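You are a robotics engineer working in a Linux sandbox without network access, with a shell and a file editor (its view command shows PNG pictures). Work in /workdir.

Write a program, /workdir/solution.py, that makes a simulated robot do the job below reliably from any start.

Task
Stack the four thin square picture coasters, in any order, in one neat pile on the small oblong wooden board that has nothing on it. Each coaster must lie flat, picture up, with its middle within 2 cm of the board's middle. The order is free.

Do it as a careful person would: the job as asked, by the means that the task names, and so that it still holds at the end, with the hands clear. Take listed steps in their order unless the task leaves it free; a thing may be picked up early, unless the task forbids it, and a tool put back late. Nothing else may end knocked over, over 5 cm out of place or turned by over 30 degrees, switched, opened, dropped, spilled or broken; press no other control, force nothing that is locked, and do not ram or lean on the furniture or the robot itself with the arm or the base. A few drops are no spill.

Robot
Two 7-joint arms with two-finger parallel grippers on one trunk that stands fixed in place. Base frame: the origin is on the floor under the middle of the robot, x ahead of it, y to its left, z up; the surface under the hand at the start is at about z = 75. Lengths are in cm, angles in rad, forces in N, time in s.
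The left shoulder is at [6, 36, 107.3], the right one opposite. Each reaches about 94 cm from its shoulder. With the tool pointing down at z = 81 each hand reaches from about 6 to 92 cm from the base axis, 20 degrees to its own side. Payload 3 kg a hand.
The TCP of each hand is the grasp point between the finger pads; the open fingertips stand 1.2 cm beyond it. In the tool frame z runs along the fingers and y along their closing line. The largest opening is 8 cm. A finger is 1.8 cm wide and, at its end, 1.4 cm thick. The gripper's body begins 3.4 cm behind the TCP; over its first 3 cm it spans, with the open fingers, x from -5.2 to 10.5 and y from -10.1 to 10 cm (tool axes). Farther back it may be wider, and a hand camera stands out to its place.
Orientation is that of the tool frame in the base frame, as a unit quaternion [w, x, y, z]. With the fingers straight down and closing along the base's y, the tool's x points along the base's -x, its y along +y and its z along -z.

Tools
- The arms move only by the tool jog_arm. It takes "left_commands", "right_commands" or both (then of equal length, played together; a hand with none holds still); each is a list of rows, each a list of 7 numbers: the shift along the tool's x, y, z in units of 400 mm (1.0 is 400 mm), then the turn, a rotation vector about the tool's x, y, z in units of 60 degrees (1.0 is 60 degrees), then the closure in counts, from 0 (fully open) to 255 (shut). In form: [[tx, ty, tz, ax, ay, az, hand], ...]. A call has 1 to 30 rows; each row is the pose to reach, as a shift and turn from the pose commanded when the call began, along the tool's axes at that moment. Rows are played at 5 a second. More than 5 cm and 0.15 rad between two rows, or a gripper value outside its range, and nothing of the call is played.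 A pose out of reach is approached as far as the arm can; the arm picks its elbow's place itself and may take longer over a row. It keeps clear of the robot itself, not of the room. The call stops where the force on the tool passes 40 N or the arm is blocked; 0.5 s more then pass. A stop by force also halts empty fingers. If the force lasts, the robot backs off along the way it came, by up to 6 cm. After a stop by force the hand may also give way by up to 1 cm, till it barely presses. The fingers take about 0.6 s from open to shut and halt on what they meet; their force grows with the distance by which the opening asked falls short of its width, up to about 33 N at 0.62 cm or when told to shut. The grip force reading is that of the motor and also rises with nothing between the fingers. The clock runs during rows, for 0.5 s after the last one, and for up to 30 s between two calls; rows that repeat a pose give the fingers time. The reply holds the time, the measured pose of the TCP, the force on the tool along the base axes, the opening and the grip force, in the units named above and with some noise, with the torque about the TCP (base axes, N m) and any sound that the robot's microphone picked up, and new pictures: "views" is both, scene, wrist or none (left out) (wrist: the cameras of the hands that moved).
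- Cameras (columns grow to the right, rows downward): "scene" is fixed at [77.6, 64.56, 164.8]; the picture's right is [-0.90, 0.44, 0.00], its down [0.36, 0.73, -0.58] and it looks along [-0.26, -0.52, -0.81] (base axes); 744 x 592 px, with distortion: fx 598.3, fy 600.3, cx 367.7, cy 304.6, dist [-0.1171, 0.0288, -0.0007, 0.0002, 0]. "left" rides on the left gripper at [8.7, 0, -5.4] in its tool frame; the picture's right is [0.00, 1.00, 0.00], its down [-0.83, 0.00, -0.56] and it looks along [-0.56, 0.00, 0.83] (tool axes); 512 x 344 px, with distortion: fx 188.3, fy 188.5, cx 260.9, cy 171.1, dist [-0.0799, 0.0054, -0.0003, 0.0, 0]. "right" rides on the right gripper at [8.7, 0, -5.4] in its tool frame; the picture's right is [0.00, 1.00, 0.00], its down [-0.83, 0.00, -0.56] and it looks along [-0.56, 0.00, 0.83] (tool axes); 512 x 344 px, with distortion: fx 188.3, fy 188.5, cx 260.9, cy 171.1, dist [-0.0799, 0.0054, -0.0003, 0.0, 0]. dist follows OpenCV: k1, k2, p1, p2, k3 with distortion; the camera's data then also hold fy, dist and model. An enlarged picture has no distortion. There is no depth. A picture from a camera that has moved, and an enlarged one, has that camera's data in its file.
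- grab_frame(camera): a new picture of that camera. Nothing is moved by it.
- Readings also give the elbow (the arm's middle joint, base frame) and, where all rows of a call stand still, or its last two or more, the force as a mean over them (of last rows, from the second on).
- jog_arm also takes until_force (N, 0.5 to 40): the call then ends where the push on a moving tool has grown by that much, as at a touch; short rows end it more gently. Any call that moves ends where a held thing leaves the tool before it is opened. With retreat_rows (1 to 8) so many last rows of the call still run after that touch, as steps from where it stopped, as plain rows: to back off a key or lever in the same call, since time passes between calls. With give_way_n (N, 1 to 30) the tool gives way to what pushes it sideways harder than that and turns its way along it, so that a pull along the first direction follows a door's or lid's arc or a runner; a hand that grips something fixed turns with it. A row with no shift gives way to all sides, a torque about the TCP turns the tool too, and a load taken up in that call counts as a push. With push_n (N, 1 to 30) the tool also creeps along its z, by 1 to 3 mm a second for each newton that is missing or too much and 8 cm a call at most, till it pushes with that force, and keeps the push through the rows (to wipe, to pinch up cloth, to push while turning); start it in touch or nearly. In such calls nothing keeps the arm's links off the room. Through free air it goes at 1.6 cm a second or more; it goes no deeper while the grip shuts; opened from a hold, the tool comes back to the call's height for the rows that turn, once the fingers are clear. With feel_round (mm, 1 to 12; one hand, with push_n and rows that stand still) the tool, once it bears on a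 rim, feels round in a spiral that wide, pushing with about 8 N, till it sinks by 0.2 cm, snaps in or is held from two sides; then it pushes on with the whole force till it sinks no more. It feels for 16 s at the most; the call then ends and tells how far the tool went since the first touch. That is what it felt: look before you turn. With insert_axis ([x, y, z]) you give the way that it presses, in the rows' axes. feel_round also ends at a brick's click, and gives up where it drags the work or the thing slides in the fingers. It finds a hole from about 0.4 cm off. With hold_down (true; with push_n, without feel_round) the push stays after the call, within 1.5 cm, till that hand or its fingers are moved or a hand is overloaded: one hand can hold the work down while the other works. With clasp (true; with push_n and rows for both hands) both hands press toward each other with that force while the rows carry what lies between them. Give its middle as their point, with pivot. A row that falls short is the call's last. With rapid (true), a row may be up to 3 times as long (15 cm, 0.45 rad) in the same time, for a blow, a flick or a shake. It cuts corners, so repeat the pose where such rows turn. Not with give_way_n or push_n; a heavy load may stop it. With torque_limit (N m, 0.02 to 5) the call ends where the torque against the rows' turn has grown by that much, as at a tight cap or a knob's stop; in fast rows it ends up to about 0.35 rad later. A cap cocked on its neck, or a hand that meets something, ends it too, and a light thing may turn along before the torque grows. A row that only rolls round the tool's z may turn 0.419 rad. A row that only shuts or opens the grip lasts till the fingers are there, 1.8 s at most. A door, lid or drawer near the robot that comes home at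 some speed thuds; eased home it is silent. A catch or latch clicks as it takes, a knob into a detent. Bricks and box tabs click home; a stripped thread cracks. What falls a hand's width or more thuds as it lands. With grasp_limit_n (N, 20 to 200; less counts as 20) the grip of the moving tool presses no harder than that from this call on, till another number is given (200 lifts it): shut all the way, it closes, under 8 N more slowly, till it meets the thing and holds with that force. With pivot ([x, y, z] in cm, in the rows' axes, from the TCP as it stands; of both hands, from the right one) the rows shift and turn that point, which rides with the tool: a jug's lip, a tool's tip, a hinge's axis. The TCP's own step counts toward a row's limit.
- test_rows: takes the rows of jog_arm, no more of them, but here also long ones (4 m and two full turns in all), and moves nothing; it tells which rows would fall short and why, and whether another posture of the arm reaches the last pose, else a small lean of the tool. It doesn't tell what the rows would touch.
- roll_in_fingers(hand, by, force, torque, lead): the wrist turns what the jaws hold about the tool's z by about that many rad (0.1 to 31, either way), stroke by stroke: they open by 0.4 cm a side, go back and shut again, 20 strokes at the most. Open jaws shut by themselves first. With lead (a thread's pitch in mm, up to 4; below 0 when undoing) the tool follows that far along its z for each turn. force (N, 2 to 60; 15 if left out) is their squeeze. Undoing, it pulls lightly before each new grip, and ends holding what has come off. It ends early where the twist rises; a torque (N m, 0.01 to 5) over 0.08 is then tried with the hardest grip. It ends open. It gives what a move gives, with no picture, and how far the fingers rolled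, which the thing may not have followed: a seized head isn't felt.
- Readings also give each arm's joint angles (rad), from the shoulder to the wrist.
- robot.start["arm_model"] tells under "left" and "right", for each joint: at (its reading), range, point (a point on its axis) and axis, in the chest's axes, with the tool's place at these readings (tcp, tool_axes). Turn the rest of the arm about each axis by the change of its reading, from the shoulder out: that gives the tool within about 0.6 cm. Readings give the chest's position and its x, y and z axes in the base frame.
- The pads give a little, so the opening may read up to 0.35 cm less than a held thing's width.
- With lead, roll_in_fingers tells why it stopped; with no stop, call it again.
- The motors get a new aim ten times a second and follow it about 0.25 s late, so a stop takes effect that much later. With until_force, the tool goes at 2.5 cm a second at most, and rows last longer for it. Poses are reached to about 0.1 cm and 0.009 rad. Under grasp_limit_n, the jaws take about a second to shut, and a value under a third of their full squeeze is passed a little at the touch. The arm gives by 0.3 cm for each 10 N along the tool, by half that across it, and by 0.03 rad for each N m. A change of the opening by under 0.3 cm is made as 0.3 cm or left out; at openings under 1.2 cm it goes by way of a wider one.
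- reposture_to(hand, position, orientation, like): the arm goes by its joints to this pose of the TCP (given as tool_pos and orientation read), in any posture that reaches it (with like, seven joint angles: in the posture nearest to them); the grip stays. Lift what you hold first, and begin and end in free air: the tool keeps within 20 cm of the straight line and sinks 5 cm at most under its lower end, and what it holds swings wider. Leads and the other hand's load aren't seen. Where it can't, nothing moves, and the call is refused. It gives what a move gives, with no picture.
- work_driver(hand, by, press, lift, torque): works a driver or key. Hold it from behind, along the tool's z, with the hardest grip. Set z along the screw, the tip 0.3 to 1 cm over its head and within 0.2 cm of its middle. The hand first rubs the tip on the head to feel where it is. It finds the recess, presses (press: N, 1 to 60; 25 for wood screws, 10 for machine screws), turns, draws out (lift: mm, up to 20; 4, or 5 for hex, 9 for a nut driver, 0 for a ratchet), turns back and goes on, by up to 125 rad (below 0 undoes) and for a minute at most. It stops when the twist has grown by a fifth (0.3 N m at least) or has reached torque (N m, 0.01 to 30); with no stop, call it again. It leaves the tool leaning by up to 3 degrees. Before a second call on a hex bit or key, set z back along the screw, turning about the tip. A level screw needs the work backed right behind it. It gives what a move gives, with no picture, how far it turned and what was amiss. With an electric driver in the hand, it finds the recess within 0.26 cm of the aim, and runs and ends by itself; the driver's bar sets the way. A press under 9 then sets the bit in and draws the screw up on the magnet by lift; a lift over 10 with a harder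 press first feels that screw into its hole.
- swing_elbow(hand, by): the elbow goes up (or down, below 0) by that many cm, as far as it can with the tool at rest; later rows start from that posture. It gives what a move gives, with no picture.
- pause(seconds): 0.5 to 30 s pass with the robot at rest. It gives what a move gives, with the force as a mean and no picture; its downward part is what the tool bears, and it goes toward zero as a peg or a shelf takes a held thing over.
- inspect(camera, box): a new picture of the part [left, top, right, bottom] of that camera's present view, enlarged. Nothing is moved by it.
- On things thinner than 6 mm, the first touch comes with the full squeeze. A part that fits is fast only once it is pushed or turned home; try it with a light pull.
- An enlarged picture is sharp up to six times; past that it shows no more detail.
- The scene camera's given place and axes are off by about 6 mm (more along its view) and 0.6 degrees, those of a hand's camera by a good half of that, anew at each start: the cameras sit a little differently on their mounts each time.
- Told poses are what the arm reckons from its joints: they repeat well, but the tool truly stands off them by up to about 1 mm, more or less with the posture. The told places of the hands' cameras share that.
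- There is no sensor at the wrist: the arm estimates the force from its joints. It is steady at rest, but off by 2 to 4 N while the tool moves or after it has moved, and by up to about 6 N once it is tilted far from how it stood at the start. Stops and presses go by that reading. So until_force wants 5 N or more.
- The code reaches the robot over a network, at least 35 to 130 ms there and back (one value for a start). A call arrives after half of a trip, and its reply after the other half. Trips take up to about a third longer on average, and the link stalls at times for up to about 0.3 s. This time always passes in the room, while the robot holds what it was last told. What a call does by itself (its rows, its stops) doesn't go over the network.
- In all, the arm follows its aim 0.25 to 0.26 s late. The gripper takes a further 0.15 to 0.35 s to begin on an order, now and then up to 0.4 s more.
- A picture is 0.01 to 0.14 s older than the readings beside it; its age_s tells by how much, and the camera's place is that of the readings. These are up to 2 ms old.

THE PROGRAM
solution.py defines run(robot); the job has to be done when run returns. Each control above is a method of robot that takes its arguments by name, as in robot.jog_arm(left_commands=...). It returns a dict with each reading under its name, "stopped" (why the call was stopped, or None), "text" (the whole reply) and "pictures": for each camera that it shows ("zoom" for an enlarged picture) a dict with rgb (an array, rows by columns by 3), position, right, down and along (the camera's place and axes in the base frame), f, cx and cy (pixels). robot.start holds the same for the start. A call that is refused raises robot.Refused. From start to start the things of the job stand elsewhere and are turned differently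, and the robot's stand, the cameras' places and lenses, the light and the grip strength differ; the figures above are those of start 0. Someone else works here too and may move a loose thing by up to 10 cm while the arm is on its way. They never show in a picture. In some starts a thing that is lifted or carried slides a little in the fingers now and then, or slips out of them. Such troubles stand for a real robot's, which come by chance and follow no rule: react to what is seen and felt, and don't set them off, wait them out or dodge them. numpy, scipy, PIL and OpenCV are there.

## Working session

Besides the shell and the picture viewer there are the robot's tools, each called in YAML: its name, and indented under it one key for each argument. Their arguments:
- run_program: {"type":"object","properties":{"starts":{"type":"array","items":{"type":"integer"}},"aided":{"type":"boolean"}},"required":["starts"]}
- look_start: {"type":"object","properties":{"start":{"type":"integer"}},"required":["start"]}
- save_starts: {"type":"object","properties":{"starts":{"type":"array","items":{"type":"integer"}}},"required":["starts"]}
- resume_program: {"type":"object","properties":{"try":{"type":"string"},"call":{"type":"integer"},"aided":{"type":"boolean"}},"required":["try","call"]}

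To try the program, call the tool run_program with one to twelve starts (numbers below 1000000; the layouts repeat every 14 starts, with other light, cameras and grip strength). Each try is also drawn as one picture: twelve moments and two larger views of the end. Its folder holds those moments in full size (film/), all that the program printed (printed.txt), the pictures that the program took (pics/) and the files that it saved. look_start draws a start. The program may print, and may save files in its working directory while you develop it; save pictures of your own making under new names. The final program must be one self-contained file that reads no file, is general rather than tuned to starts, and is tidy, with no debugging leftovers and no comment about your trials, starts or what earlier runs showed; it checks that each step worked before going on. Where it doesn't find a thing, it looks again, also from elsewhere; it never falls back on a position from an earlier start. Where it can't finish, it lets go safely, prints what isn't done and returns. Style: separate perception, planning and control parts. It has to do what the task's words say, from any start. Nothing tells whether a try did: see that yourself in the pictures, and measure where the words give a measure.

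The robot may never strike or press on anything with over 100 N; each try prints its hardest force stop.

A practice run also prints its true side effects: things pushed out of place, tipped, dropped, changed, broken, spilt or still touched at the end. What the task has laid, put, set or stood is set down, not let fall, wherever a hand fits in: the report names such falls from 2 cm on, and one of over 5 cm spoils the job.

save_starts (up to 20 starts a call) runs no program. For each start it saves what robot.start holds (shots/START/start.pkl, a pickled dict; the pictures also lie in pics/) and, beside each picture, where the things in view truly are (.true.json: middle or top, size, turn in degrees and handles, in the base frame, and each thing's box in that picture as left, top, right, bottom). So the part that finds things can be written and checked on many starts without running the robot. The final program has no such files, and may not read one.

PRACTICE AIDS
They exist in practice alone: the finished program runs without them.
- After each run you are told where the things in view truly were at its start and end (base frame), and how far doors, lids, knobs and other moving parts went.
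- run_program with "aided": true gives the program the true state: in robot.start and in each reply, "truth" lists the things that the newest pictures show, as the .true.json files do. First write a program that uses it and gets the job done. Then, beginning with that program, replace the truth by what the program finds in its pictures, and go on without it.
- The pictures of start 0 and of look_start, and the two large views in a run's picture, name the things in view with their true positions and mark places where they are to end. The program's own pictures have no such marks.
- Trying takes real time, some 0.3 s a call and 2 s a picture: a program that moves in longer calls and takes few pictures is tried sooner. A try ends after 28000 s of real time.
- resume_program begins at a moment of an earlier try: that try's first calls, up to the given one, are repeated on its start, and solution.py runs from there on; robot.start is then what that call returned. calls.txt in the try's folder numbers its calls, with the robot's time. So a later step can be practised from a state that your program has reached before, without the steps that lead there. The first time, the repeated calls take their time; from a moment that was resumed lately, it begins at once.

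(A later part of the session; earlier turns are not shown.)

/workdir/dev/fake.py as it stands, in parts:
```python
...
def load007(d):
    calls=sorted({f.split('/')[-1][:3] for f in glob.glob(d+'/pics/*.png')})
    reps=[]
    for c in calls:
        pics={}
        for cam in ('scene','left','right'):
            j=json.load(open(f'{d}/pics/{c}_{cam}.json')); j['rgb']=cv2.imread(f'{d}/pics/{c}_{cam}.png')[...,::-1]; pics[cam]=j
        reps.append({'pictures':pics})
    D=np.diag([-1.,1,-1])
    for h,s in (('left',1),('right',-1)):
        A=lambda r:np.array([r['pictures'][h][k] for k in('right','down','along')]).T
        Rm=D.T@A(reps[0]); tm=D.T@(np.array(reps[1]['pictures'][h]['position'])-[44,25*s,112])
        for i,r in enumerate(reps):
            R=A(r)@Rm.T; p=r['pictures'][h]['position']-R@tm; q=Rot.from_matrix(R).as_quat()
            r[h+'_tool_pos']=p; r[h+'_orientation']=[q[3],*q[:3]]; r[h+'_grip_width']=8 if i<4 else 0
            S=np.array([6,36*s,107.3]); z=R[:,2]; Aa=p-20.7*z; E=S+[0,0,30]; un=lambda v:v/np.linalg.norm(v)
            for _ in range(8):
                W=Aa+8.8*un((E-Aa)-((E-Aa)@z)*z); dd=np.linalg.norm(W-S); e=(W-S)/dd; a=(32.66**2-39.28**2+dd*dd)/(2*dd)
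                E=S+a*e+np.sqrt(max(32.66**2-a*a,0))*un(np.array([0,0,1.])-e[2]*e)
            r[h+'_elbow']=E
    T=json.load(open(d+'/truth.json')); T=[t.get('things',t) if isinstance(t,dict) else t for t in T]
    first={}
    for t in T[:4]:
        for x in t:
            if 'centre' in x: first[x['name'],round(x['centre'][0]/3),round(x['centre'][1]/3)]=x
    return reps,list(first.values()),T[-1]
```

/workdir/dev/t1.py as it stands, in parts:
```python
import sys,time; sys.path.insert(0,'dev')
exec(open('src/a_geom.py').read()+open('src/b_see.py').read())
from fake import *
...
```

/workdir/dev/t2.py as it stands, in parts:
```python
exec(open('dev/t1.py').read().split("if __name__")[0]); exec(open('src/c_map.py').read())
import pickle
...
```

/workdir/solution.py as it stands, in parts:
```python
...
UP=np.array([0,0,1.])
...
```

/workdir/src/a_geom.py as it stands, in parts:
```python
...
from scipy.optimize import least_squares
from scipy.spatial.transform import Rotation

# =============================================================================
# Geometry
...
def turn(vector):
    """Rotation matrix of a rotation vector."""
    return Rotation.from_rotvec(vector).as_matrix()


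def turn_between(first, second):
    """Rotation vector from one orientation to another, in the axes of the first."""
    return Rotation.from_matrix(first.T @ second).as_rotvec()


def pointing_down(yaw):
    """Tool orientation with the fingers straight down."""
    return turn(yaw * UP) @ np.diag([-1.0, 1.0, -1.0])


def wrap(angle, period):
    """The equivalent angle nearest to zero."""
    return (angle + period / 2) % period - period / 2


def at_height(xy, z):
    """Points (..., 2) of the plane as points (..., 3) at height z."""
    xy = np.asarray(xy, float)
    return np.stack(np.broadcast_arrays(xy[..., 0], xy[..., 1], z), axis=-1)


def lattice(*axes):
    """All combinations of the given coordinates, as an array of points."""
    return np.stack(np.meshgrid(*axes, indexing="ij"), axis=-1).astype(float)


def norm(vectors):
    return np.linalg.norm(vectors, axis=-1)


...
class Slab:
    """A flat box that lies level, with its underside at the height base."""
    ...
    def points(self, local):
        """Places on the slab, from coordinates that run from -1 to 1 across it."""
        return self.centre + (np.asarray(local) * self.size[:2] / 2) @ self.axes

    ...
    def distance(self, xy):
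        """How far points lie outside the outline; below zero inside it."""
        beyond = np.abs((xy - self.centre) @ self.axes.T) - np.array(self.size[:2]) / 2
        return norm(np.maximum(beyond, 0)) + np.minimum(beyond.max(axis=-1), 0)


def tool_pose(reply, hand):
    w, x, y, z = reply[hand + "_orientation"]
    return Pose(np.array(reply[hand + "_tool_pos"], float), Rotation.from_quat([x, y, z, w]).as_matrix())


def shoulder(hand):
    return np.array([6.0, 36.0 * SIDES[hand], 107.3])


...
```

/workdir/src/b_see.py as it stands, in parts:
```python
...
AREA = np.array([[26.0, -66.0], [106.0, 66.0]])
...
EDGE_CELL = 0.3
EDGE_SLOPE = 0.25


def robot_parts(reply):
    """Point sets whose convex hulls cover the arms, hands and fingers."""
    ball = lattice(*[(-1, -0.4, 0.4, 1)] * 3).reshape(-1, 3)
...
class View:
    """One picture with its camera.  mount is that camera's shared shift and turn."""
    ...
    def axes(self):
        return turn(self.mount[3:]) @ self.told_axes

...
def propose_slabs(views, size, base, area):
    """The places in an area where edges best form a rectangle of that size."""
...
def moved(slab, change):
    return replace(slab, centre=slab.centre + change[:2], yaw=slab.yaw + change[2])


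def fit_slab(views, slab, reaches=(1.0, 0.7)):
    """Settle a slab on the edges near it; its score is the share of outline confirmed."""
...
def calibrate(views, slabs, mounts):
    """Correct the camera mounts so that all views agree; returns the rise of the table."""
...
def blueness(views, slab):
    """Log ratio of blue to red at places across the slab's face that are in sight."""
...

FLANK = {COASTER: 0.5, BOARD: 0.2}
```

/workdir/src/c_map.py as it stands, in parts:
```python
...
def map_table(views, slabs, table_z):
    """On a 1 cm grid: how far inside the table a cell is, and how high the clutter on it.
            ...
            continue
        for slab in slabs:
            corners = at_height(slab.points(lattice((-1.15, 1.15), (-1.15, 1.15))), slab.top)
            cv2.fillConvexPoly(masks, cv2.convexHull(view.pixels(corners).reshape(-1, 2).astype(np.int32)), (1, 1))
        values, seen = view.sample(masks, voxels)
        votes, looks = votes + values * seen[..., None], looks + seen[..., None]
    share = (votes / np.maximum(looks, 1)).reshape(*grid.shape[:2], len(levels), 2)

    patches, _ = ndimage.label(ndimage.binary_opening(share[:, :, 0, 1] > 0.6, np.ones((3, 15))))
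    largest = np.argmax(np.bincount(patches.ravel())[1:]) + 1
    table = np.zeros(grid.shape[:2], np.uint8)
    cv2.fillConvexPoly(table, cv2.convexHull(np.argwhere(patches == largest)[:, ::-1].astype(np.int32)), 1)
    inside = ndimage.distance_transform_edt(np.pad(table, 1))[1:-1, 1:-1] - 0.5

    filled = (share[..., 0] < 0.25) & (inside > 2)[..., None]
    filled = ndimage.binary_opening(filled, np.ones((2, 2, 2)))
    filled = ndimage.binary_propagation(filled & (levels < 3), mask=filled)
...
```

```bash
cd /workdir; python3 - <<'E'
s=open('src/c_map.py').read()
i=s.index('    patches, _ = ndimage.label')
s=s[:i]+'''    depth = np.cumsum((share[::-1, :, 0, 1] > 0.6) - 0.15, axis=0)[::-1]
    slope, edge = siegelslopes(grid[np.argmax(depth, axis=0), 0, 0], grid[0, :, 1])
    inside = grid[..., 0] - (edge + slope * grid[..., 1])

    filled = (share[..., 0] < 0.25) & (inside > 2)[..., None]
    filled = ndimage.binary_opening(filled, np.ones((2, 2, 1)))
    bridged = ndimage.binary_dilation(filled, np.ones((1, 1, 3)))
    filled &= ndimage.binary_propagation(filled & (levels == 2), mask=bridged)
    return inside, np.where(filled, levels, 0).max(axis=-1)


'''
open('src/c_map.py','w').write(s)
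s=open('src/a_geom.py').read().replace('import Rotation\n','import Rotation\nfrom scipy.stats import siegelslopes\n'); open('src/a_geom.py','w').write(s)
E
python3 dev/t2.py | sed "s/('\(orange\|apple\|clement\|lemon\|walnut\|damson \)', [0-9.]*),\? \?//g"
```

```text
runs/007_start28 0.3 edge [48, 48, 48, 48, 48] [('speckle', 13.0), ('table s', 7.0), ('lid', 12.0), ('shell d', 6.0), ('cream j', 14.0)]
runs/007_start29 0.3 edge [38, 38, 38, 38, 38] [('table s', 6.0), ('lid', 12.0), ('speckle', 14.0), ('shell d', 14.0)]
runs/007_start31 0.3 edge [48, 48, 48, 48, 48] [('table s', 6.0), ('lid', 11.0), ('shell d', 5.0), ('speckle', 13.0), ('cream j', 14.0)]
runs/007_start32 0.2 edge [33, 33, 33, 33, 33] [('lid', 12.0), ('table s', 7.0), ('cream j', 16.0), ('shell d', 7.0), ('speckle', 16.0), ]
runs/007_start33 0.4 edge [47, 47, 47, 47, 47] [('table s', 6.0), ('lid', 12.0), ('shell d', 7.0), ('cream j', 14.0), ('speckle', 16.0)]
runs/007_start34 0.3 edge [43, 43, 43, 43, 43] [('table s', 6.0), ('lid', 11.0), ('speckle', 14.0), ('shell d', 5.0), ('cream j', 16.0), ]
runs/007_start37 0.3 edge [41, 41, 41, 41, 41] [('speckle', 14.0), ('lid', 12.0), ('table s', 7.0), ('shell d', 6.0), ]
runs/007_start38 0.3 edge [43, 43, 43, 43, 43] [('table s', 7.0), ('lid', 12.0), ('cream j', 14.0), ('shell d', 6.0), ('speckle', 16.0), ]
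runs/007_start39 0.3 edge [43, 43, 43, 43, 43] [('table s', 6.0), ('lid', 12.0), ('shell d', 6.0), ('cream j', 15.0), ('speckle', 16.0)]
runs/007_start40 0.3 edge [43, 43, 43, 43, 43] [('table s', 6.0), ('lid', 12.0), ('cream j', 16.0), ('speckle', 16.0), ('shell d', 6.0), ]
runs/007_start41 0.3 edge [48, 48, 48, 48, 48] [('table s', 6.0), ('lid', 12.0), ('shell d', 5.0), ('cream j', 14.0), ('speckle', 16.0)]
runs/007_start50 0.3 edge [38, 38, 38, 38, 38] [('lid', 12.0), ('table s', 7.0), ('speckle', 16.0), ('shell d', 6.0), ('cream j', 15.0), ]
```

View /workdir/my/m.png

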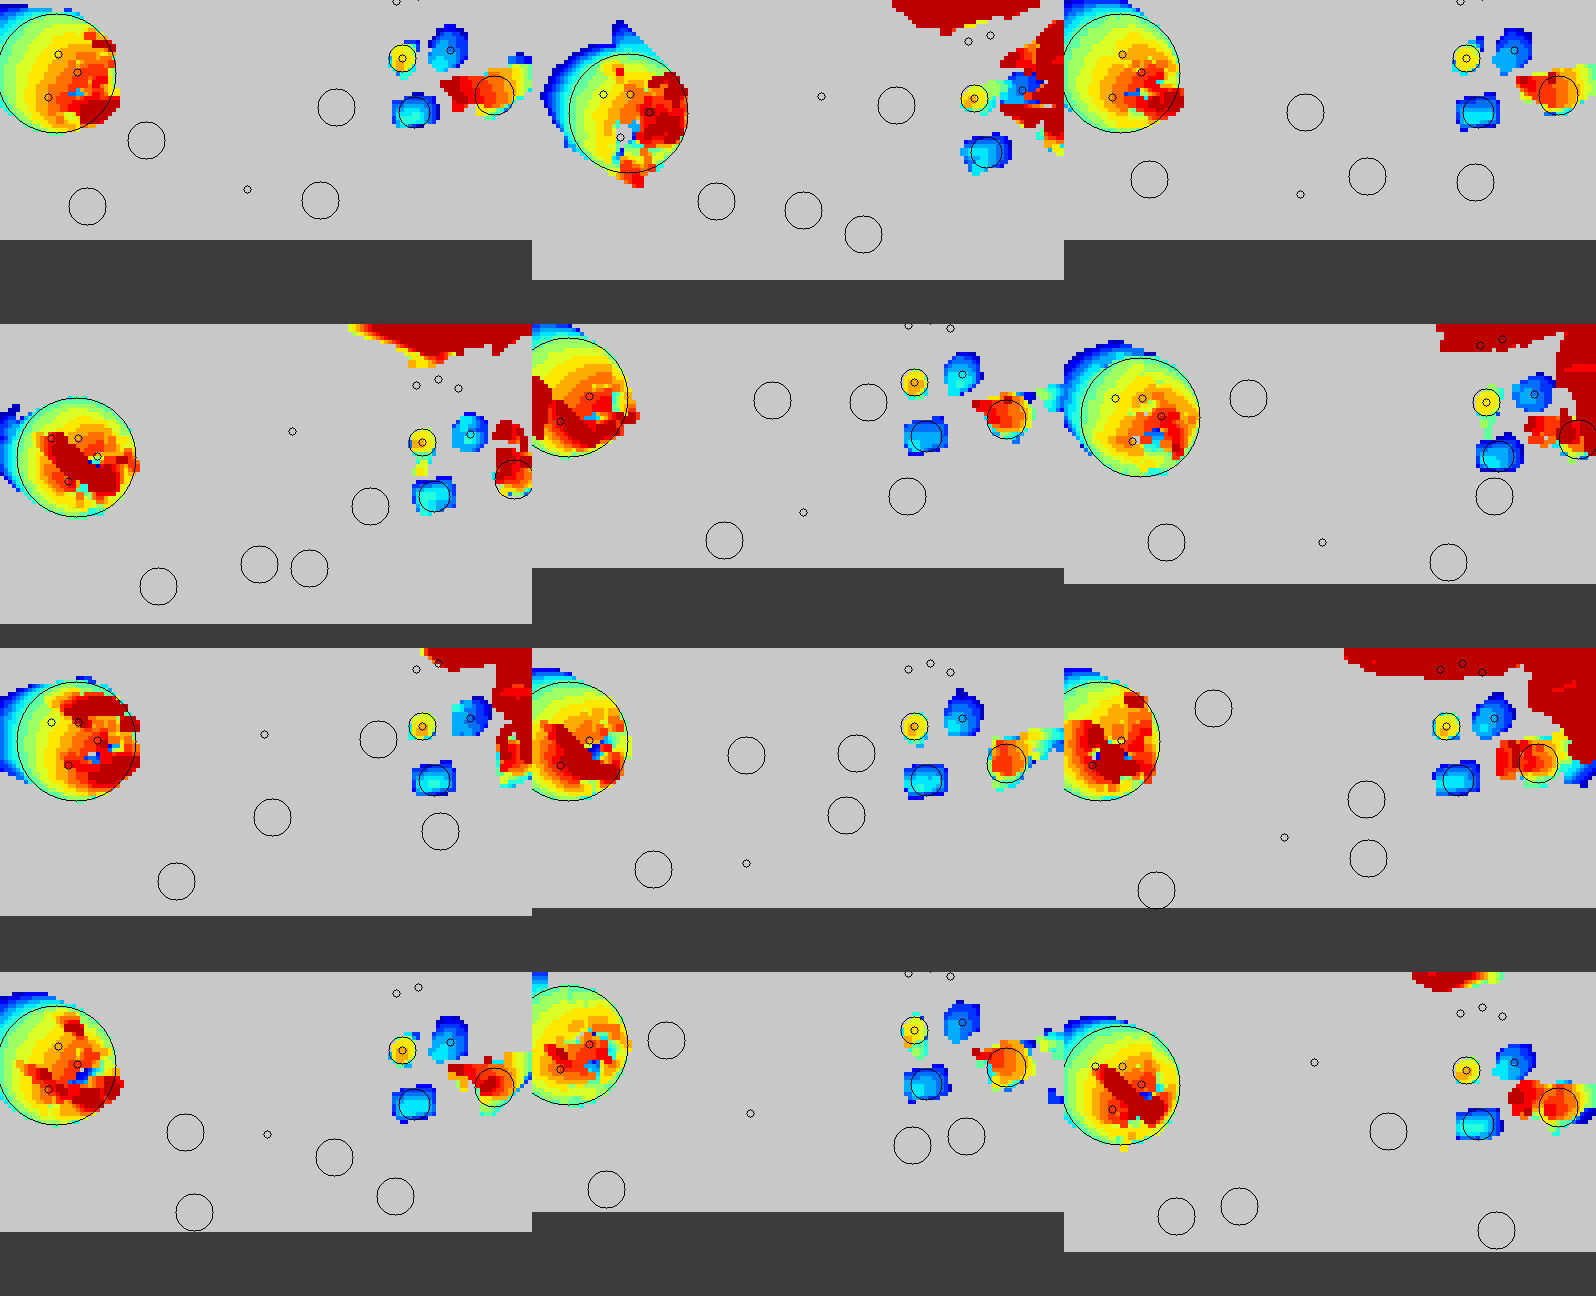

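```bash
cd /workdir; python3 - <<'E'
s=open('src/b_see.py').read()
s=s.replace('''

FLANK = {COASTER: 0.5, BOARD: 0.2}
''','''

def has_right_colours(views, slab):
    """A coaster's picture is much bluer than wood; the empty board is pale wood all over."""
    values = blueness(views, slab)
    if len(values) < 10:
        return False
    low, middle, high = np.percentile(values, [8, 50, 92])
    if slab.size == COASTER:
        return middle > -0.4 and high > -0.25
    return -1.0 < middle < -0.3 and high - low < 0.3


def confirm(views, slab):
    """The slab, measured anew, if it is seen about where it was; else None."""
    fitted = fit_slab(views, slab)
    return fitted if fitted.score > SURE_SCORE and has_right_colours(views, fitted) else None


def find_slabs(views, size, base, area=AREA):
    """All slabs of one kind in an area, the clearest first."""
    confirmed = filter(None, (confirm(views, slab) for slab in propose_slabs(views, size, base, area)))
    slabs = []
    for slab in sorted(confirmed, key=lambda slab: -slab.score):
        if all(norm(slab.centre - other.centre) > 0.7 * size[1] for other in slabs):
            slabs.append(slab)
    return slabs


def around(slab, distance):
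    return slab.centre + [[-distance], [distance]]


''').replace('EDGE_SLOPE = 0.25\n','EDGE_SLOPE = 0.25\nSURE_SCORE = 0.58\n# Share of a slab\'s thickness at which a side that faces the camera shows its edge.\nFLANK = {COASTER: 0.5, BOARD: 0.2}\n')
open('src/b_see.py','w').write(s)
s=open('src/c_map.py').read()
s=s.replace("inside = grid[..., 0] - (edge + slope * grid[..., 1])","inside = grid[..., 0] + 0.5 - (edge + slope * grid[..., 1])")
s+='''class World:
    """What is known of the table: the board, the pile, the loose coasters and the clutter."""

    def __init__(self):
        self.mounts = {camera: np.zeros(6) for camera in ("scene", *SIDES)}
        self.table_z = TABLE_Z
        self.board = self.inside = self.clutter = None
        self.pile, self.loose = [], []

    @property
    def missing(self):
        return COASTER_COUNT - len(self.pile) - len(self.loose)

    @property
    def pile_top(self):
        return self.board.top + len(self.pile) * COASTER[2]

    def others(self, coaster):
        return [slab for slab in (self.board, *self.pile, *self.loose) if slab not in (coaster, None)]

    def views(self, reply):
        parts = list(robot_parts(reply))
        return [View(picture, self.mounts[camera], parts) for camera, picture in reply["pictures"].items()]

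    def survey(self, views):
        """Calibrate the cameras, find everything afresh and map the clutter."""
        if not self.pile:
            marks = (propose_slabs(views, COASTER, self.table_z, AREA)[:COASTER_COUNT]
                     + propose_slabs(views, BOARD, self.table_z, AREA)[:1])
            rise = calibrate(views, [mark for mark in marks if has_right_colours(views, mark)], self.mounts)
            if abs(TABLE_Z + rise - self.table_z) > 0.4:
                self.table_z = TABLE_Z + rise
        self.loose = []
        self.update(views)
        self.inside, self.clutter = map_table(views, self.others(None), self.table_z)

    def update(self, views):
        """Follow the board and the loose coasters.  A hidden coaster stays where it was seen."""
        self.track_board(views)
        wanted = COASTER_COUNT - len(self.pile)
        found = [slab for slab in find_slabs(views, COASTER, self.table_z)
                 if self.board is None or self.board.distance(slab.centre) > 3]
        unseen = [old for old in self.loose if all(norm(old.centre - new.centre) > 8 for new in found)]
        self.loose = (found + unseen)[:wanted]

    def track_board(self, views):
        """Look for the board again; tells whether it has moved.  The pile rides with it."""
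        old = self.board
        again = old and confirm(views, old)
        if again and norm(again.centre - old.centre) < 0.6:
            return False
        boards = find_slabs(views, BOARD, self.table_z, around(old, 13) if old else AREA)
        if not boards:
            return False
        new = self.board = boards[0]
        if old is None:
            return True
        new.yaw = old.yaw + wrap(new.yaw - old.yaw, np.pi)
        for slab in self.pile:
            slab.centre = new.centre + (slab.centre - old.centre) @ old.axes.T @ new.axes
            slab.yaw += new.yaw - old.yaw
        return norm(new.centre - old.centre) > 0.6

    def track_coaster(self, views, coaster):
        """Look for one loose coaster near its last place; returns how far it has gone."""
        found = [slab for slab in find_slabs(views, COASTER, coaster.base, around(coaster, 13))
                 if all(other.distance(slab.centre) > 2 or other.top < slab.top for other in self.others(coaster))]
        if not found:
            return None
        shift = norm(found[0].centre - coaster.centre)
        coaster.centre, coaster.yaw = found[0].centre, found[0].yaw
        return shift


'''
open('src/c_map.py','w').write(s)
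E
cat > src/d_plan.py <<'E'
# =============================================================================
# Planning
# =============================================================================

EASY_STRETCH = 68.0
FULL_STRETCH = 70.4
SPLAY = 5 * DEG
LANDING_GAP = 0.9
CARRY_CLEARANCE = 1.4
LONGEST_STROKE = 16.0
# Ways to clasp, from the firmest to the one that reaches farthest: the forward
# lean of the hands, and how far behind the coaster's middle the fingertips begin.
GRIPS = [(0, 1.4), (0, 3.0), (10 * DEG, 3.0), (15 * DEG, 3.4), (20 * DEG, 3.6), (22 * DEG, 4.1)]

FINGERTIPS = lattice((-0.9, 0.9), (-1.4, 0, 1.4), (1.2,)).reshape(-1, 3)
HAND_UNDERSIDE = np.concatenate([part.reshape(-1, 3) for part in (
    lattice((-1.1, 1.1), (-2.7, 2.7), (-2.0,)),
    lattice((-2.5, 2.5), np.linspace(-10.2, 10.2, 8), (-3.4,)),
    lattice((-5.2,), (-3, 0, 3), (-3.4,)),
    lattice((6.5, 10.5), (-2, 2), (-3.4,)))])


def stretch(hand, pose):
    """Distance from the shoulder to the wrist joint; the arm is straight at 72."""
    axis = pose.rotation[:, 2]
    offset = shoulder(hand) - (pose.position - WRIST_BEHIND_TCP * axis)
    along = offset @ axis
    return np.hypot(np.sqrt(norm(offset) ** 2 - along ** 2) - WRIST_OFFSET, along)


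def on_map(values, xy):
    cells = np.clip(np.rint(xy - AREA[0]).astype(int), 0, np.array(values.shape) - 1)
    return values[cells[..., 0], cells[..., 1]]


class Room:
    """The free space for handling one coaster.  All tests take arrays of places."""

    def __init__(self, world, coaster):
        self.world, self.slabs = world, world.others(coaster)
        disc = norm(lattice(range(-2, 3), range(-2, 3))) < 2.3
        self.roof = world.table_z + ndimage.grey_dilation(np.where(world.clutter > 0, world.clutter + 1, -1),
                                                          footprint=disc)
        self.to_clutter = ndimage.distance_transform_edt(world.clutter == 0)

    def is_free(self, points):
        xy, z = points[..., :2], points[..., 2]
        free = z > on_map(self.roof, xy)
        for slab in self.slabs:
            low = z < slab.top + 0.4
            free[low] &= slab.distance(xy[low]) > 0.45
        return free.all(axis=-1)

    def fits_hand(self, hand, pose):
        """Whether fingers, hand and wrist keep clear of everything but the handled coaster."""
        flange = -(WRIST_BEHIND_TCP - 5) * pose.rotation[:, 2]
        arcs = np.array([[-np.cos(a), SIDES[hand] * np.sin(a), 0] for a in np.arange(-75, 91, 15) * DEG])
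        arcs -= np.outer(arcs @ pose.rotation[:, 2], pose.rotation[:, 2])
        wrist = flange + np.concatenate([8 * arcs, 14 * arcs]) + 3 * UP
        shape = np.concatenate([np.concatenate([FINGERTIPS, HAND_UNDERSIDE]) @ pose.rotation.T, wrist])
        return self.is_free(pose.position[..., None, :] + shape)

    def margin(self, coaster, centres):
        """The gap between the coaster, were it at these centres, and the nearest other thing."""
        shape = replace(coaster, centre=np.zeros(2))
        ring = lattice(*[np.linspace(-1, 1, 5)] * 2).reshape(-1, 2)
        ring = ring[np.abs(ring).max(axis=1) == 1]
        rim = centres[..., None, :] + shape.points(ring)
        gaps = [on_map(self.to_clutter, rim) - 1]
        for slab in self.slabs:
            gaps += [slab.distance(rim), shape.distance(slab.points(ring) - centres[..., None, :])]
        return np.concatenate(gaps, axis=-1).min(axis=-1)


@dataclass
class Clasp:
    """Both hands back to back, their shut fingers a gap away from two opposite sides of a coaster."""

    centre: np.ndarray
    yaw: float
    height: float
    gap: float
    lean: float
    back: float

    @property
    def leftward(self):
        return np.array([-np.sin(self.yaw), np.cos(self.yaw), 0])

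    def poses(self):
        left = self.leftward
        ahead = np.cross(left, UP)
        poses = {}
        for hand, side in SIDES.items():
            rotation = turn(-side * SPLAY * ahead) @ turn(-self.lean * left) @ pointing_down(self.yaw - side * 90 * DEG)
            corner = rotation @ [-0.9, -1.4 * side, 1.2]
            corner[2] = (FINGERTIPS @ rotation[2]).min()
            offset = side * (COASTER[0] / 2 + self.gap) * left - self.back * ahead - corner
            poses[hand] = Pose(at_height(self.centre, self.height) + offset, rotation)
        return poses

    def toward(self, other, share):
        return Clasp(*[a + (b - a) * share for a, b in zip(vars(self).values(), vars(other).values())])

    def stretch(self):
        return np.maximum(*[stretch(hand, pose) for hand, pose in self.poses().items()])


def pile_target(world):
    """Where the next coaster goes: on the board's middle and square with it, as far as reach allows."""
    board = world.board
    square = wrap(board.yaw, 90 * DEG)
    inward = -board.centre / norm(board.centre)
    for short, twist in product((0, 0.7, 1.3), sorted(np.arange(-45, 46, 5) * DEG, key=abs)):
        centre, yaw = board.centre + short * inward, wrap(square + twist, 90 * DEG)
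        if Clasp(centre, yaw, board.top, 0, *GRIPS[-1]).stretch() < FULL_STRETCH - 0.5 * (short == 0):
            return Slab(COASTER, centre, yaw, world.pile_top)
    return None


def usable_grips(target):
    """The grips with which both arms reach the target."""
    needed = [Clasp(target.centre, target.yaw, target.base, 0, *grip).stretch() for grip in GRIPS]
    limit = max(EASY_STRETCH, min(needed[-2], FULL_STRETCH))
    grips = [grip for grip, need in zip(GRIPS, needed) if need <= limit and leaves_wrists_room(target.centre, grip)]
    return grips[:1] + [grip for grip in grips[1:] if grip[0] <= 15 * DEG]


def leaves_wrists_room(centres, grip):
    """Close to the trunk or far to one side the forearms would meet."""
    return (centres[..., 0] > 36 + 45 * grip[0]) & (np.abs(centres[..., 1]) < 28)


def can_clasp(room, coaster, centres, grip, target):
    """Whether the coaster, at each of these centres, could be clasped and carried to the target."""
    pick = Clasp(centres, wrap(coaster.yaw, 90 * DEG), coaster.base + 0.45, LANDING_GAP, *grip)
    good = leaves_wrists_room(centres, grip) & (pick.stretch() < EASY_STRETCH)
    pick = replace(pick, centre=centres[good])
    lifted = replace(pick, height=max(target.base, coaster.base) + CARRY_CLEARANCE, gap=0)
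    over = replace(lifted, centre=target.centre, yaw=target.yaw)
    stations = [pick, replace(pick, gap=0)] + [lifted.toward(over, share) for share in np.linspace(0.1, 1, 8)]
    tests = [room.fits_hand(hand, pose) for clasp in stations for hand, pose in clasp.poses().items()]
    tests += [on_map(room.world.inside, pose.position[..., :2]) > 2.5 for pose in pick.poses().values()]
    tests += [on_map(room.to_clutter, clasp.centre) > 7.5 for clasp in stations]
    good[good] = np.all(tests, axis=0)
    return good


def clasp_plans(room, coaster, target):
    """The clasps that could take the coaster from where it lies."""
    for grip in usable_grips(target):
        if can_clasp(room, coaster, coaster.centre[None], grip, target)[0]:
            yield Clasp(coaster.centre, wrap(coaster.yaw, 90 * DEG), coaster.base, LANDING_GAP, *grip)


def slide_route(room, coaster, target):
    """The easiest way over the table to a place where the coaster can be clasped, or None."""
    first = np.ceil(AREA[0] - coaster.centre).astype(int)
    grid = coaster.centre + first + lattice(*[range(int(span)) for span in AREA[1] - AREA[0]])
    start = tuple(np.clip(-first, 0, np.array(grid.shape[:2]) - 1))
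    margin, inside = room.margin(coaster, grid), on_map(room.world.inside, grid)
    allowed = (margin >= min(0.6, margin[start] - 0.1)) & (inside >= min(5.0, inside[start] - 0.1))
    toll = (1 + np.clip(2.5 - margin, 0, 9) + np.clip(8 - inside, 0, 9) / 2
            + np.clip(13 - on_map(room.to_clutter, grid), 0, 9) / 3)
    toll[~allowed] = np.inf
    goals = (margin > 0.6) & (inside > 5)
    goals[goals] = can_clasp(room, coaster, grid[goals], usable_grips(target)[0], target)
    goals = ndimage.binary_erosion(goals, iterations=2) & (norm(grid - coaster.centre) > 2.5)

    moves = [(i, j) for i, j in product((-1, 0, 1), repeat=2) if i or j]
    rows, columns = goals.shape
    cost = np.pad(np.where(goals, 0, np.inf), 1, constant_values=np.inf)
    while True:
        options = np.array([cost[1 + i:1 + i + rows, 1 + j:1 + j + columns] + np.hypot(i, j) * toll
                            for i, j in moves])
        best = np.where(goals, 0, options.min(axis=0))
        if np.array_equal(best, cost[1:-1, 1:-1]):
            break
        cost[1:-1, 1:-1] = best
    if np.isinf(best[start]):
        return None
    cells, choice = [start], options.argmin(axis=0)
    while not goals[cells[-1]]:
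        cells.append(tuple(np.add(cells[-1], moves[choice[cells[-1]]])))
    return np.array([grid[cell] for cell in cells])


def first_leg(room, coaster, route):
    """The longest straight shift along a route that passes other things no closer than the route does."""
    margins = room.margin(coaster, route)
    for end in range(len(route) - 1, 1, -1):
        line = np.linspace(route[0], route[end], end + 1)
        if (norm(route[end] - route[0]) <= LONGEST_STROKE
                and (room.margin(coaster, line) > np.minimum(margins[:end + 1], 2.0) - 0.4).all()):
            return route[end] - route[0]
    return route[1] - route[0]


Slide = namedtuple("Slide", "hand rotation spot shift")


def pressing(slide, centre, height):
    """The pose in which the lowest part of the fingertips is at that height over the slide's spot."""
    tips = FINGERTIPS @ slide.rotation.T
    lowest = tips[tips[:, 2] < tips[:, 2].min() + 0.01].mean(axis=0)
    return Pose(at_height(centre + slide.spot, height) - lowest, slide.rotation)


def slide_plans(room, coaster, shift, aims):
    """Ways for one hand to slide the coaster by that shift, or a part of it; the handiest first.

    The hand leans so that it presses with an edge of its fingertips, which grips best.
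    """
    tilts = {(0, 20): 0, (0, 30): 0.4, (0, 12): 0.6, (14, 14): 1, (-14, 14): 1, (15, 0): 1.5, (-15, 0): 1.5,
             (0, -14): 1.5}
    spots = coaster.points(lattice(*[(-0.7, -0.35, 0, 0.35, 0.7)] * 2).reshape(-1, 2)) - coaster.centre
    spots = spots[on_map(room.world.inside, coaster.centre + spots) > 3]
    for part in (shift, shift * min(1, 4 / norm(shift))):
        plans = []
        line = np.linspace(coaster.centre, coaster.centre + part, 7)[:, None]
        for (hand, side), yaw, tilt in product(SIDES.items(), range(-195, 91, 15), tilts):
            if (side * line[..., 1] < -10).any():
                continue
            slide = Slide(hand, pointing_down(side * yaw * DEG) @ turn(np.array([*tilt, 0]) * DEG), spots, part)
            pose = pressing(slide, line, coaster.top)
            reach = stretch(hand, pose)
            good = (room.fits_hand(hand, pose) & (reach < FULL_STRETCH - 0.7) & (reach > 27)).all(axis=0)
            cost = (tilts[tilt] + 0.5 * norm(turn_between(aims[hand].rotation, slide.rotation)) + max(yaw, 0) / 45
                    + 0.12 * norm(spots + 0.07 * part) ** 2 + 0.3 * np.maximum(reach.max(axis=0) - 66, 0))
            if good.any():
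                best = np.argmin(np.where(good, cost, np.inf))
                plans.append((cost[best], slide._replace(spot=spots[best])))
        yield from [slide for _, slide in sorted(plans, key=lambda plan: plan[0])[:24:2]]


E
cat > src/e_ctl.py <<'E'
# =============================================================================
# Control
# =============================================================================

SHUT = 255
MOST_ROWS = 30
TRAVEL_HEIGHT = 19.0
LOOK_HEIGHT = 11.0
SQUEEZE = 0.4
PRESS = 0.38
SLIDE_STEP = 0.25
# Joint angles at rest with the elbows out, which keeps the forearms apart in a clasp.
ELBOWS_OUT = [-1.4, 0.6, 1.55, 2.1, -0.68, 1.12, -1.07]


class Setback(Exception):
    """A step has not worked as planned."""


def both_hands(x, y, z, yaw, pitch=0):
    """Mirrored poses of the two hands; the angles are in degrees."""
    return {hand: Pose(np.array([x, side * y, z], float), pointing_down(-side * yaw * DEG) @ turn([0, pitch * DEG, 0]))
            for hand, side in SIDES.items()}


REST = both_hands(60, 37, 103, 90)
VIEWPOINTS = [[both_hands(44, 25, 112, 0), both_hands(77, 25, 106, 175, 25)],
              [both_hands(56, 42, 104, 0, 25), both_hands(50, 18, 104, 20, 25), both_hands(74, 18, 100, 160, 30),
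               both_hands(72, 44, 102, 175, 25)]]


def eased(count):
    """Shares of a move that starts and ends gently; its longest step is 1.5 times the mean."""
    share = np.arange(1, count + 1) / count
    return share * share * (3 - 2 * share)


def yaw_and_tilt(hand, rotation):
    """An orientation as a yaw within the wrist's range, followed by a tilt about a level axis."""
    axis = np.cross(-UP, rotation[:, 2])
    tilt = axis / max(norm(axis), 1e-9) * np.arcsin(min(norm(axis), 1))
    level = turn(-tilt) @ rotation
    middle = -50 * DEG * SIDES[hand]
    return np.array([*tilt[:2], middle + wrap(np.arctan2(-level[1, 0], -level[0, 0]) - middle, 2 * np.pi)])


def glide(starts, goals, speed=4.5):
    """Steps from one set of poses to another, no longer than speed."""
    ends = {hand: [np.concatenate([pose.position, yaw_and_tilt(hand, pose.rotation)])
                   for pose in (starts[hand], goals[hand])] for hand in goals}
    length = max(max(norm(b[:3] - a[:3]) / speed, norm(b[3:] - a[3:]) / 0.125) for a, b in ends.values())
    steps = []
    for share in eased(int(1.5 * length) + 1):
        values = {hand: a + (b - a) * share for hand, (a, b) in ends.items()}
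        steps.append({hand: Pose(v[:3], turn([v[3], v[4], 0]) @ pointing_down(v[5])) for hand, v in values.items()})
    return steps


def raised(poses, height):
    return {hand: Pose(at_height(position[:2], max(position[2], height)), rotation)
            for hand, (position, rotation) in poses.items()}


class Arms:
    """Moves the hands, fingers shut, along steps: dicts from hand to pose, five a second."""

    def __init__(self, robot):
        self.robot, self.reply = robot, robot.start
        self.aims = self.measured()

    def measured(self):
        return {hand: tool_pose(self.reply, hand) for hand in SIDES}

    def lag(self, hand):
        """How far something holds the hand off its aim."""
        return tool_pose(self.reply, hand).position - self.aims[hand].position

    def commands(self, steps):
        def row(aim, pose):
            shift = aim.rotation.T @ (pose.position - aim.position) / 40
            return [*map(float, shift), *map(float, turn_between(aim.rotation, pose.rotation) / (60 * DEG)), SHUT]

        return {hand + "_commands": [row(self.aims[hand], step[hand]) for step in steps] for hand in steps[0]}

    def can_follow(self, steps):
        try:
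            return "fall short" not in self.robot.test_rows(**self.commands(steps))["text"]
        except self.robot.Refused:
            return False

    def follow(self, steps, views="none"):
        while steps:
            turned = [max(norm(turn_between(self.aims[hand].rotation, pose.rotation)) for hand, pose in step.items())
                      for step in steps[:MOST_ROWS]]
            count = next((k for k, angle in enumerate(turned) if k and angle > 2.95), len(turned))
            now, steps = steps[:count], steps[count:]
            self.reply = self.robot.jog_arm(**self.commands(now), views="none" if steps else views)
            self.aims.update(now[-1])
            failed = [hand for hand in now[-1]
                      if self.reply["stopped"] or hand + " hand out of reach" in self.reply["text"]]
            if failed:
                self.aims.update({hand: tool_pose(self.reply, hand) for hand in failed})
                raise Setback("a move ended early: %s" % (self.reply["stopped"] or "out of reach"))

    def way_to(self, goals):
        """The corners of a way to the goals that passes over the clutter."""
        height = TABLE_Z + TRAVEL_HEIGHT
        return [raised({hand: self.aims[hand] for hand in goals}, height), raised(goals, height), goals]

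    def move(self, *corners, speed=4.5, views="none"):
        legs = zip((self.aims, *corners), corners)
        self.follow([step for start, goal in legs for step in glide(start, goal, speed)], views)

    def travel(self, goals, views="none"):
        self.move(*self.way_to(goals), views=views)

    def rest(self, hands=tuple(SIDES), views="none"):
        """Bring hands to rest at the sides, with their elbows out."""
        self.travel({hand: REST[hand] for hand in hands}, views)
        pictures = self.reply
        for hand in hands:
            if np.abs(np.subtract(self.reply[hand + "_joint angles"], ELBOWS_OUT)).max() > 0.35:
                x, y, z, w = map(float, Rotation.from_matrix(REST[hand].rotation).as_quat())
                try:
                    self.reply = self.robot.reposture_to(hand=hand, position=REST[hand].position.tolist(),
                                                         orientation=[w, x, y, z], like=ELBOWS_OUT)
                except self.robot.Refused:
                    continue
                if self.reply["stopped"]:
                    self.aims[hand] = tool_pose(self.reply, hand)
        return pictures


class Tongs:
    """The two hands worked together as one pair of tongs."""

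    def __init__(self, arms, clasp):
        self.arms, self.clasp = arms, clasp
        self.trim = dict.fromkeys(SIDES, 0.0)

    def steps(self, speed, **changes):
        """Steps to a changed clasp, which counts as the present one from here on."""
        old, new = self.clasp, replace(self.clasp, **changes)
        length = max(norm(a.position - b.position) for a, b in zip(old.poses().values(), new.poses().values()))
        count = int(1.5 * max(length / speed, abs(new.yaw - old.yaw) / 0.07)) + 1
        self.clasp = new
        return [{hand: Pose(position + self.trim[hand] * UP, rotation)
                 for hand, (position, rotation) in old.toward(new, share).poses().items()} for share in eased(count)]

    def feel_table(self, table_z):
        """Touch the table with both hands, to learn at what height each of them meets it."""
        for depth in (0.22, 0.45, 0.7):
            self.arms.follow(self.steps(1.0, height=table_z + 0.55 - depth) + self.steps(0.15, height=table_z - depth))
            lags = {hand: self.arms.lag(hand)[2] for hand in SIDES}
            if abs(lags["left"] - lags["right"]) > 0.25 or max(lags.values()) > 0.45:
                raise Setback("a fingertip stands on something")
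            if min(lags.values()) > 0.06:
                self.trim = {hand: lag / GIVE - depth for hand, lag in lags.items()}
                return
        raise Setback("the fingertips do not meet the table")

    def is_holding(self):
        return (self.arms.lag("left") - self.arms.lag("right")) @ self.clasp.leftward > 0.5 * SQUEEZE

    def close(self, base):
        self.arms.follow(self.steps(0.5, height=base + 0.08) + self.steps(0.3, gap=-SQUEEZE))
        if not self.is_holding():
            raise Setback("there is nothing between the hands")

    def carry(self, centre, yaw, height, views="none"):
        self.arms.follow(self.steps(0.8, height=height) + self.steps(1.6, centre=centre, yaw=yaw), views)
        if not self.is_holding():
            raise Setback("the coaster has slipped out")

    def set_down(self, base, views="none"):
        self.arms.follow(self.steps(0.4, height=base + 0.13))
        self.arms.follow(self.steps(0.4, gap=0.7) + self.steps(1.5, height=base + 2)
                         + self.steps(3.0, height=base + LOOK_HEIGHT, gap=3), views)


GIVE = 0.75


E
cat > src/f_job.py <<'E'
# =============================================================================
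# The job
# =============================================================================

MOST_STEPS = 45
MOST_SETBACKS = 14
PILE_TOLERANCE = 1.6


class Job:
    """Looks, picks the next step, does it and checks it, until the pile stands."""

    def __init__(self, robot):
        self.robot, self.arms, self.world = robot, Arms(robot), World()
        self.in_hand = None

    def seen(self):
        return self.world.views(self.arms.reply)

    def survey(self, views):
        """Look over the whole table; from further places too, if anything stays unfound."""
        for viewpoints in VIEWPOINTS:
            for poses in viewpoints:
                self.arms.move(poses, views="wrist")
                views = views + self.seen()
            views = views + self.world.views(self.arms.rest(views="both"))
            self.world.survey(views)
            if self.world.board and not self.world.missing:
                return

    def look_again(self):
        views = self.world.views(self.arms.rest(views="both"))
        self.world.update(views)
        if self.world.missing or not self.world.board:
            self.survey([])

    def check_place(self, coaster, tolerance):
        """Measure the coaster in the latest pictures; it has to be about where it was."""
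        shift = self.world.track_coaster(self.seen(), coaster)
        if shift is None:
            self.world.loose.remove(coaster)
            raise Setback("a coaster is not where it was")
        if shift > tolerance:
            raise Setback("a coaster has moved by %.1f cm" % shift)

    def slide(self, coaster, slide):
        """Press on the coaster and draw it over the table."""
        arms, hand = self.arms, slide.hand

        def at(height, share=0.0):
            return {hand: pressing(slide, coaster.centre + share * slide.shift, coaster.top + height)}

        goal = at(LOOK_HEIGHT)
        if (norm(goal[hand].position - arms.aims[hand].position) > 6
                or norm(turn_between(goal[hand].rotation, arms.aims[hand].rotation)) > 0.1):
            arms.travel(goal, views="wrist")
            self.check_place(coaster, 1.0)
        else:
            arms.move(goal)
        arms.move(at(2.5), speed=3.5, views="wrist")
        self.check_place(coaster, 1.0)
        arms.follow(glide(arms.aims, at(0.4), 1.0) + glide(at(0.4), at(-PRESS), 0.18))
        if not 0.08 < arms.lag(hand)[2] < 0.6:
            raise Setback("the fingertips do not bear on the coaster as they should")
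        count = int(norm(slide.shift) / SLIDE_STEP) + 1
        arms.follow([at(-PRESS, share) for share in np.linspace(0, 1.08, count + 1)[1:]])
        arms.follow(glide(arms.aims, at(0.5, 1.08), 0.5) + glide(at(0.5, 1.08), at(LOOK_HEIGHT, 1.08), 3.5), "wrist")
        coaster.centre = coaster.centre + slide.shift
        self.check_place(coaster, 0.6 * norm(slide.shift) + 0.5)

    def stack(self, coaster, clasp):
        """Clasp the coaster, carry it over and lay it on the pile."""
        world = self.world
        tongs = Tongs(self.arms, replace(clasp, height=coaster.base + LOOK_HEIGHT, gap=3))

        def on_coaster():
            return dict(centre=coaster.centre, yaw=clasp.yaw + wrap(coaster.yaw - clasp.yaw, 90 * DEG))

        self.arms.travel(tongs.clasp.poses(), views="wrist")
        self.check_place(coaster, 1.0)
        self.arms.follow(tongs.steps(3.0, height=coaster.base + 4.5, gap=LANDING_GAP, **on_coaster()), "wrist")
        self.check_place(coaster, 1.0)
        self.arms.follow(tongs.steps(2.0, height=coaster.base + 2, **on_coaster()))
        tongs.feel_table(coaster.base)
        tongs.close(coaster.base)
        world.loose.remove(coaster)

        target = pile_target(world)
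        tongs.carry(target.centre, target.yaw, target.base + CARRY_CLEARANCE, "both")
        views = self.seen()
        if world.track_board(views):
            target = pile_target(world)
        held = confirm(views, Slab(COASTER, tongs.clasp.centre, tongs.clasp.yaw, tongs.clasp.height - 0.2))
        error = target.centre - (held.centre if held else tongs.clasp.centre)
        if norm(error) > 0.5:
            tongs.carry(tongs.clasp.centre + error, target.yaw, tongs.clasp.height)
        tongs.set_down(target.base, "wrist")
        laid = confirm(self.seen(), target)
        if laid is None or norm(laid.centre - world.board.centre) > PILE_TOLERANCE:
            raise Setback("the coaster is not on the middle of the board")
        world.pile.append(laid)

    def clasp_way(self, clasp, target):
        """The main poses of stacking a coaster, for a test of reach."""
        lifted = replace(clasp, gap=-SQUEEZE, height=target.base + CARRY_CLEARANCE)
        over = replace(lifted, centre=target.centre, yaw=target.yaw)
        stations = [clasp, *[lifted.toward(over, share) for share in np.linspace(0, 1, 22)],
                    replace(over, height=target.base), replace(over, height=target.base + LOOK_HEIGHT, gap=3)]
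        hover = replace(clasp, height=clasp.height + LOOK_HEIGHT, gap=3)
        return self.arms.way_to(hover.poses()) + [station.poses() for station in stations]

    def rest_hands(self, hands):
        away = [hand for hand in hands if norm(self.arms.aims[hand].position - REST[hand].position) > 1]
        if away:
            self.arms.rest(away)

    def step(self):
        """Stack a coaster if one can be clasped, else slide one nearer; tells whether either could be done."""
        world, arms = self.world, self.arms
        target = pile_target(world) if world.board else None
        if target is None:
            return False
        rooms = [(Room(world, coaster), coaster) for coaster in world.loose]
        rooms.sort(key=lambda pair: norm(pair[1].centre - target.centre))
        for room, coaster in rooms:
            for clasp in clasp_plans(room, coaster, target):
                self.rest_hands(SIDES)
                if arms.can_follow(self.clasp_way(clasp, target)):
                    self.stack(coaster, clasp)
                    self.look_again()
                    return True
        routes = [(slide_route(room, coaster, target), room, coaster) for room, coaster in rooms]
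        for route, room, coaster in sorted((r for r in routes if r[0] is not None), key=lambda r: len(r[0])):
            for slide in slide_plans(room, coaster, first_leg(room, coaster, route), arms.aims):
                self.rest_hands(hand for hand in SIDES if hand != slide.hand)
                start, end = [{slide.hand: pressing(slide, coaster.centre + shift, coaster.base)}
                              for shift in (0, slide.shift)]
                way = arms.way_to(start)
                if arms.can_follow(way[:1] + glide(*way[:2])[3::4] + way[1:] + [end]):
                    self.slide(coaster, slide)
                    return True
        return False

    def back_off(self):
        """Take the hands a little apart, then up."""
        aims = self.arms.aims
        apart = aims["left"].position - aims["right"].position
        if norm(apart) < 14:
            self.arms.move({hand: Pose(position + 0.6 * SIDES[hand] * apart / norm(apart) + 0.6 * UP, rotation)
                            for hand, (position, rotation) in aims.items()}, speed=0.5)

    def run(self):
        world = self.world
        self.survey(world.views(self.robot.start))
        setbacks = 0
        for _ in range(MOST_STEPS):
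            if len(world.pile) == COASTER_COUNT or setbacks > MOST_SETBACKS:
                break
            try:
                if not self.step():
                    break
            except Setback as setback:
                print("Setback:", setback)
                setbacks += 1
                self.back_off()
                self.look_again()
        self.rest_hands(SIDES)
        print("%d of %d coasters are stacked" % (len(world.pile), COASTER_COUNT))


def run(robot):
    Job(robot).run()
E
cat > src/z_debug.py <<'E'


# ---- development logging only ----
import pickle as _pk, time as _tm, traceback as _tb, builtins as _bi
np.set_printoptions(precision=2, suppress=True, linewidth=220)
_log = open('log.txt', 'w'); _st = {'n': 0, 'clock': 0}
def _L(*a): _bi.print('[%3d %5.1f]' % (_st['n'], _st['clock']), *a, file=_log); _log.flush()
def print(*a): _bi.print(*a); _L('PRINT', *a)
def _f(x):
    if isinstance(x, Slab): return 'S(%s %.0f z%.2f s%.2f)' % (x.centre, wrap(x.yaw / DEG, 90 if x.size == COASTER else 180), x.base, x.score)
    if isinstance(x, Clasp): return 'Clasp(%s %.0f lean %.0f back %.1f)' % (x.centre, x.yaw / DEG, x.lean / DEG, x.back)
    if isinstance(x, Slide): return 'Slide(%s %s spot %s shift %s)' % (x.hand, yaw_and_tilt(x.hand, x.rotation) / DEG, x.spot, x.shift)
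    if isinstance(x, (list, tuple)): return '%d views' % len(x) if x and isinstance(x[0], View) else '[' + ' '.join(map(_f, x)) + ']'
    if isinstance(x, float): return '%.2f' % x
    return str(x).replace('\n', '')[:80]
def _wrap(owner, name, after=None, before=False):
    fn = getattr(owner, name) if owner else globals()[name]
    def g(*a, **k):
        args = ' '.join(map(_f, a[1:] if owner else a))
        if before: _L(name.upper(), args)
        try: r = fn(*a, **k)
        except Exception as e:
            _L(' ', name, 'raised', e, after(a[0]) if after else ''); raise
        if not before: _L(' ', name, args, '->', _f(r), after(a[0]) if after else '')
        return r
    setattr(owner, name, g) if owner else globals().__setitem__(name, g)
_lags = lambda t: 'lag %s %s' % (t.arms.lag('left'), t.arms.lag('right'))
for _n in ('feel_table', 'close', 'carry'): _wrap(Tongs, _n, _lags)
for _n in ('slide', 'stack', 'survey'): _wrap(Job, _n, before=True)
_wrap(World, 'update', lambda w: 'board %s loose %s pile %s' % (_f(w.board), _f(w.loose), _f(w.pile)))
_wrap(None, 'find_slabs')
class _Robot:
    def __init__(s, r): s._r = r; s.start = r.start; s.Refused = r.Refused; s._save(r.start)
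    def _save(s, rep):
        d = dict(rep); d['pictures'] = {k: {a: b for a, b in p.items() if a != 'rgb'} for k, p in (rep.get('pictures') or {}).items()}
        with open('replies.pkl', 'ab') as f: _pk.dump((_st['n'], d), f)
    def __getattr__(s, name):
        def g(**k):
            _st['n'] += 1
            try: rep = getattr(s._r, name)(**k)
            except s.Refused as e: _L('REFUSED', name, e); raise
            _st['clock'] = rep.get('clock') or _st['clock']; s._save(rep)
            extra = [l for l in rep['text'].split('\n') if not l.startswith(('clock', 'left_', 'right_', 'chest', 'every row', 'stops so far')) and 'pic' not in l]
            if extra or rep['stopped']: _L('NOTE', name, rep['stopped'], str(extra)[:300])
            return rep
        return g
_run = run
def run(robot):
    t = _tm.time()
    try: _run(_Robot(robot))
    except Exception: _L(_tb.format_exc()); raise
    _L('real %.0f s, cpu %.0f s' % (_tm.time() - t, _tm.process_time()))
E
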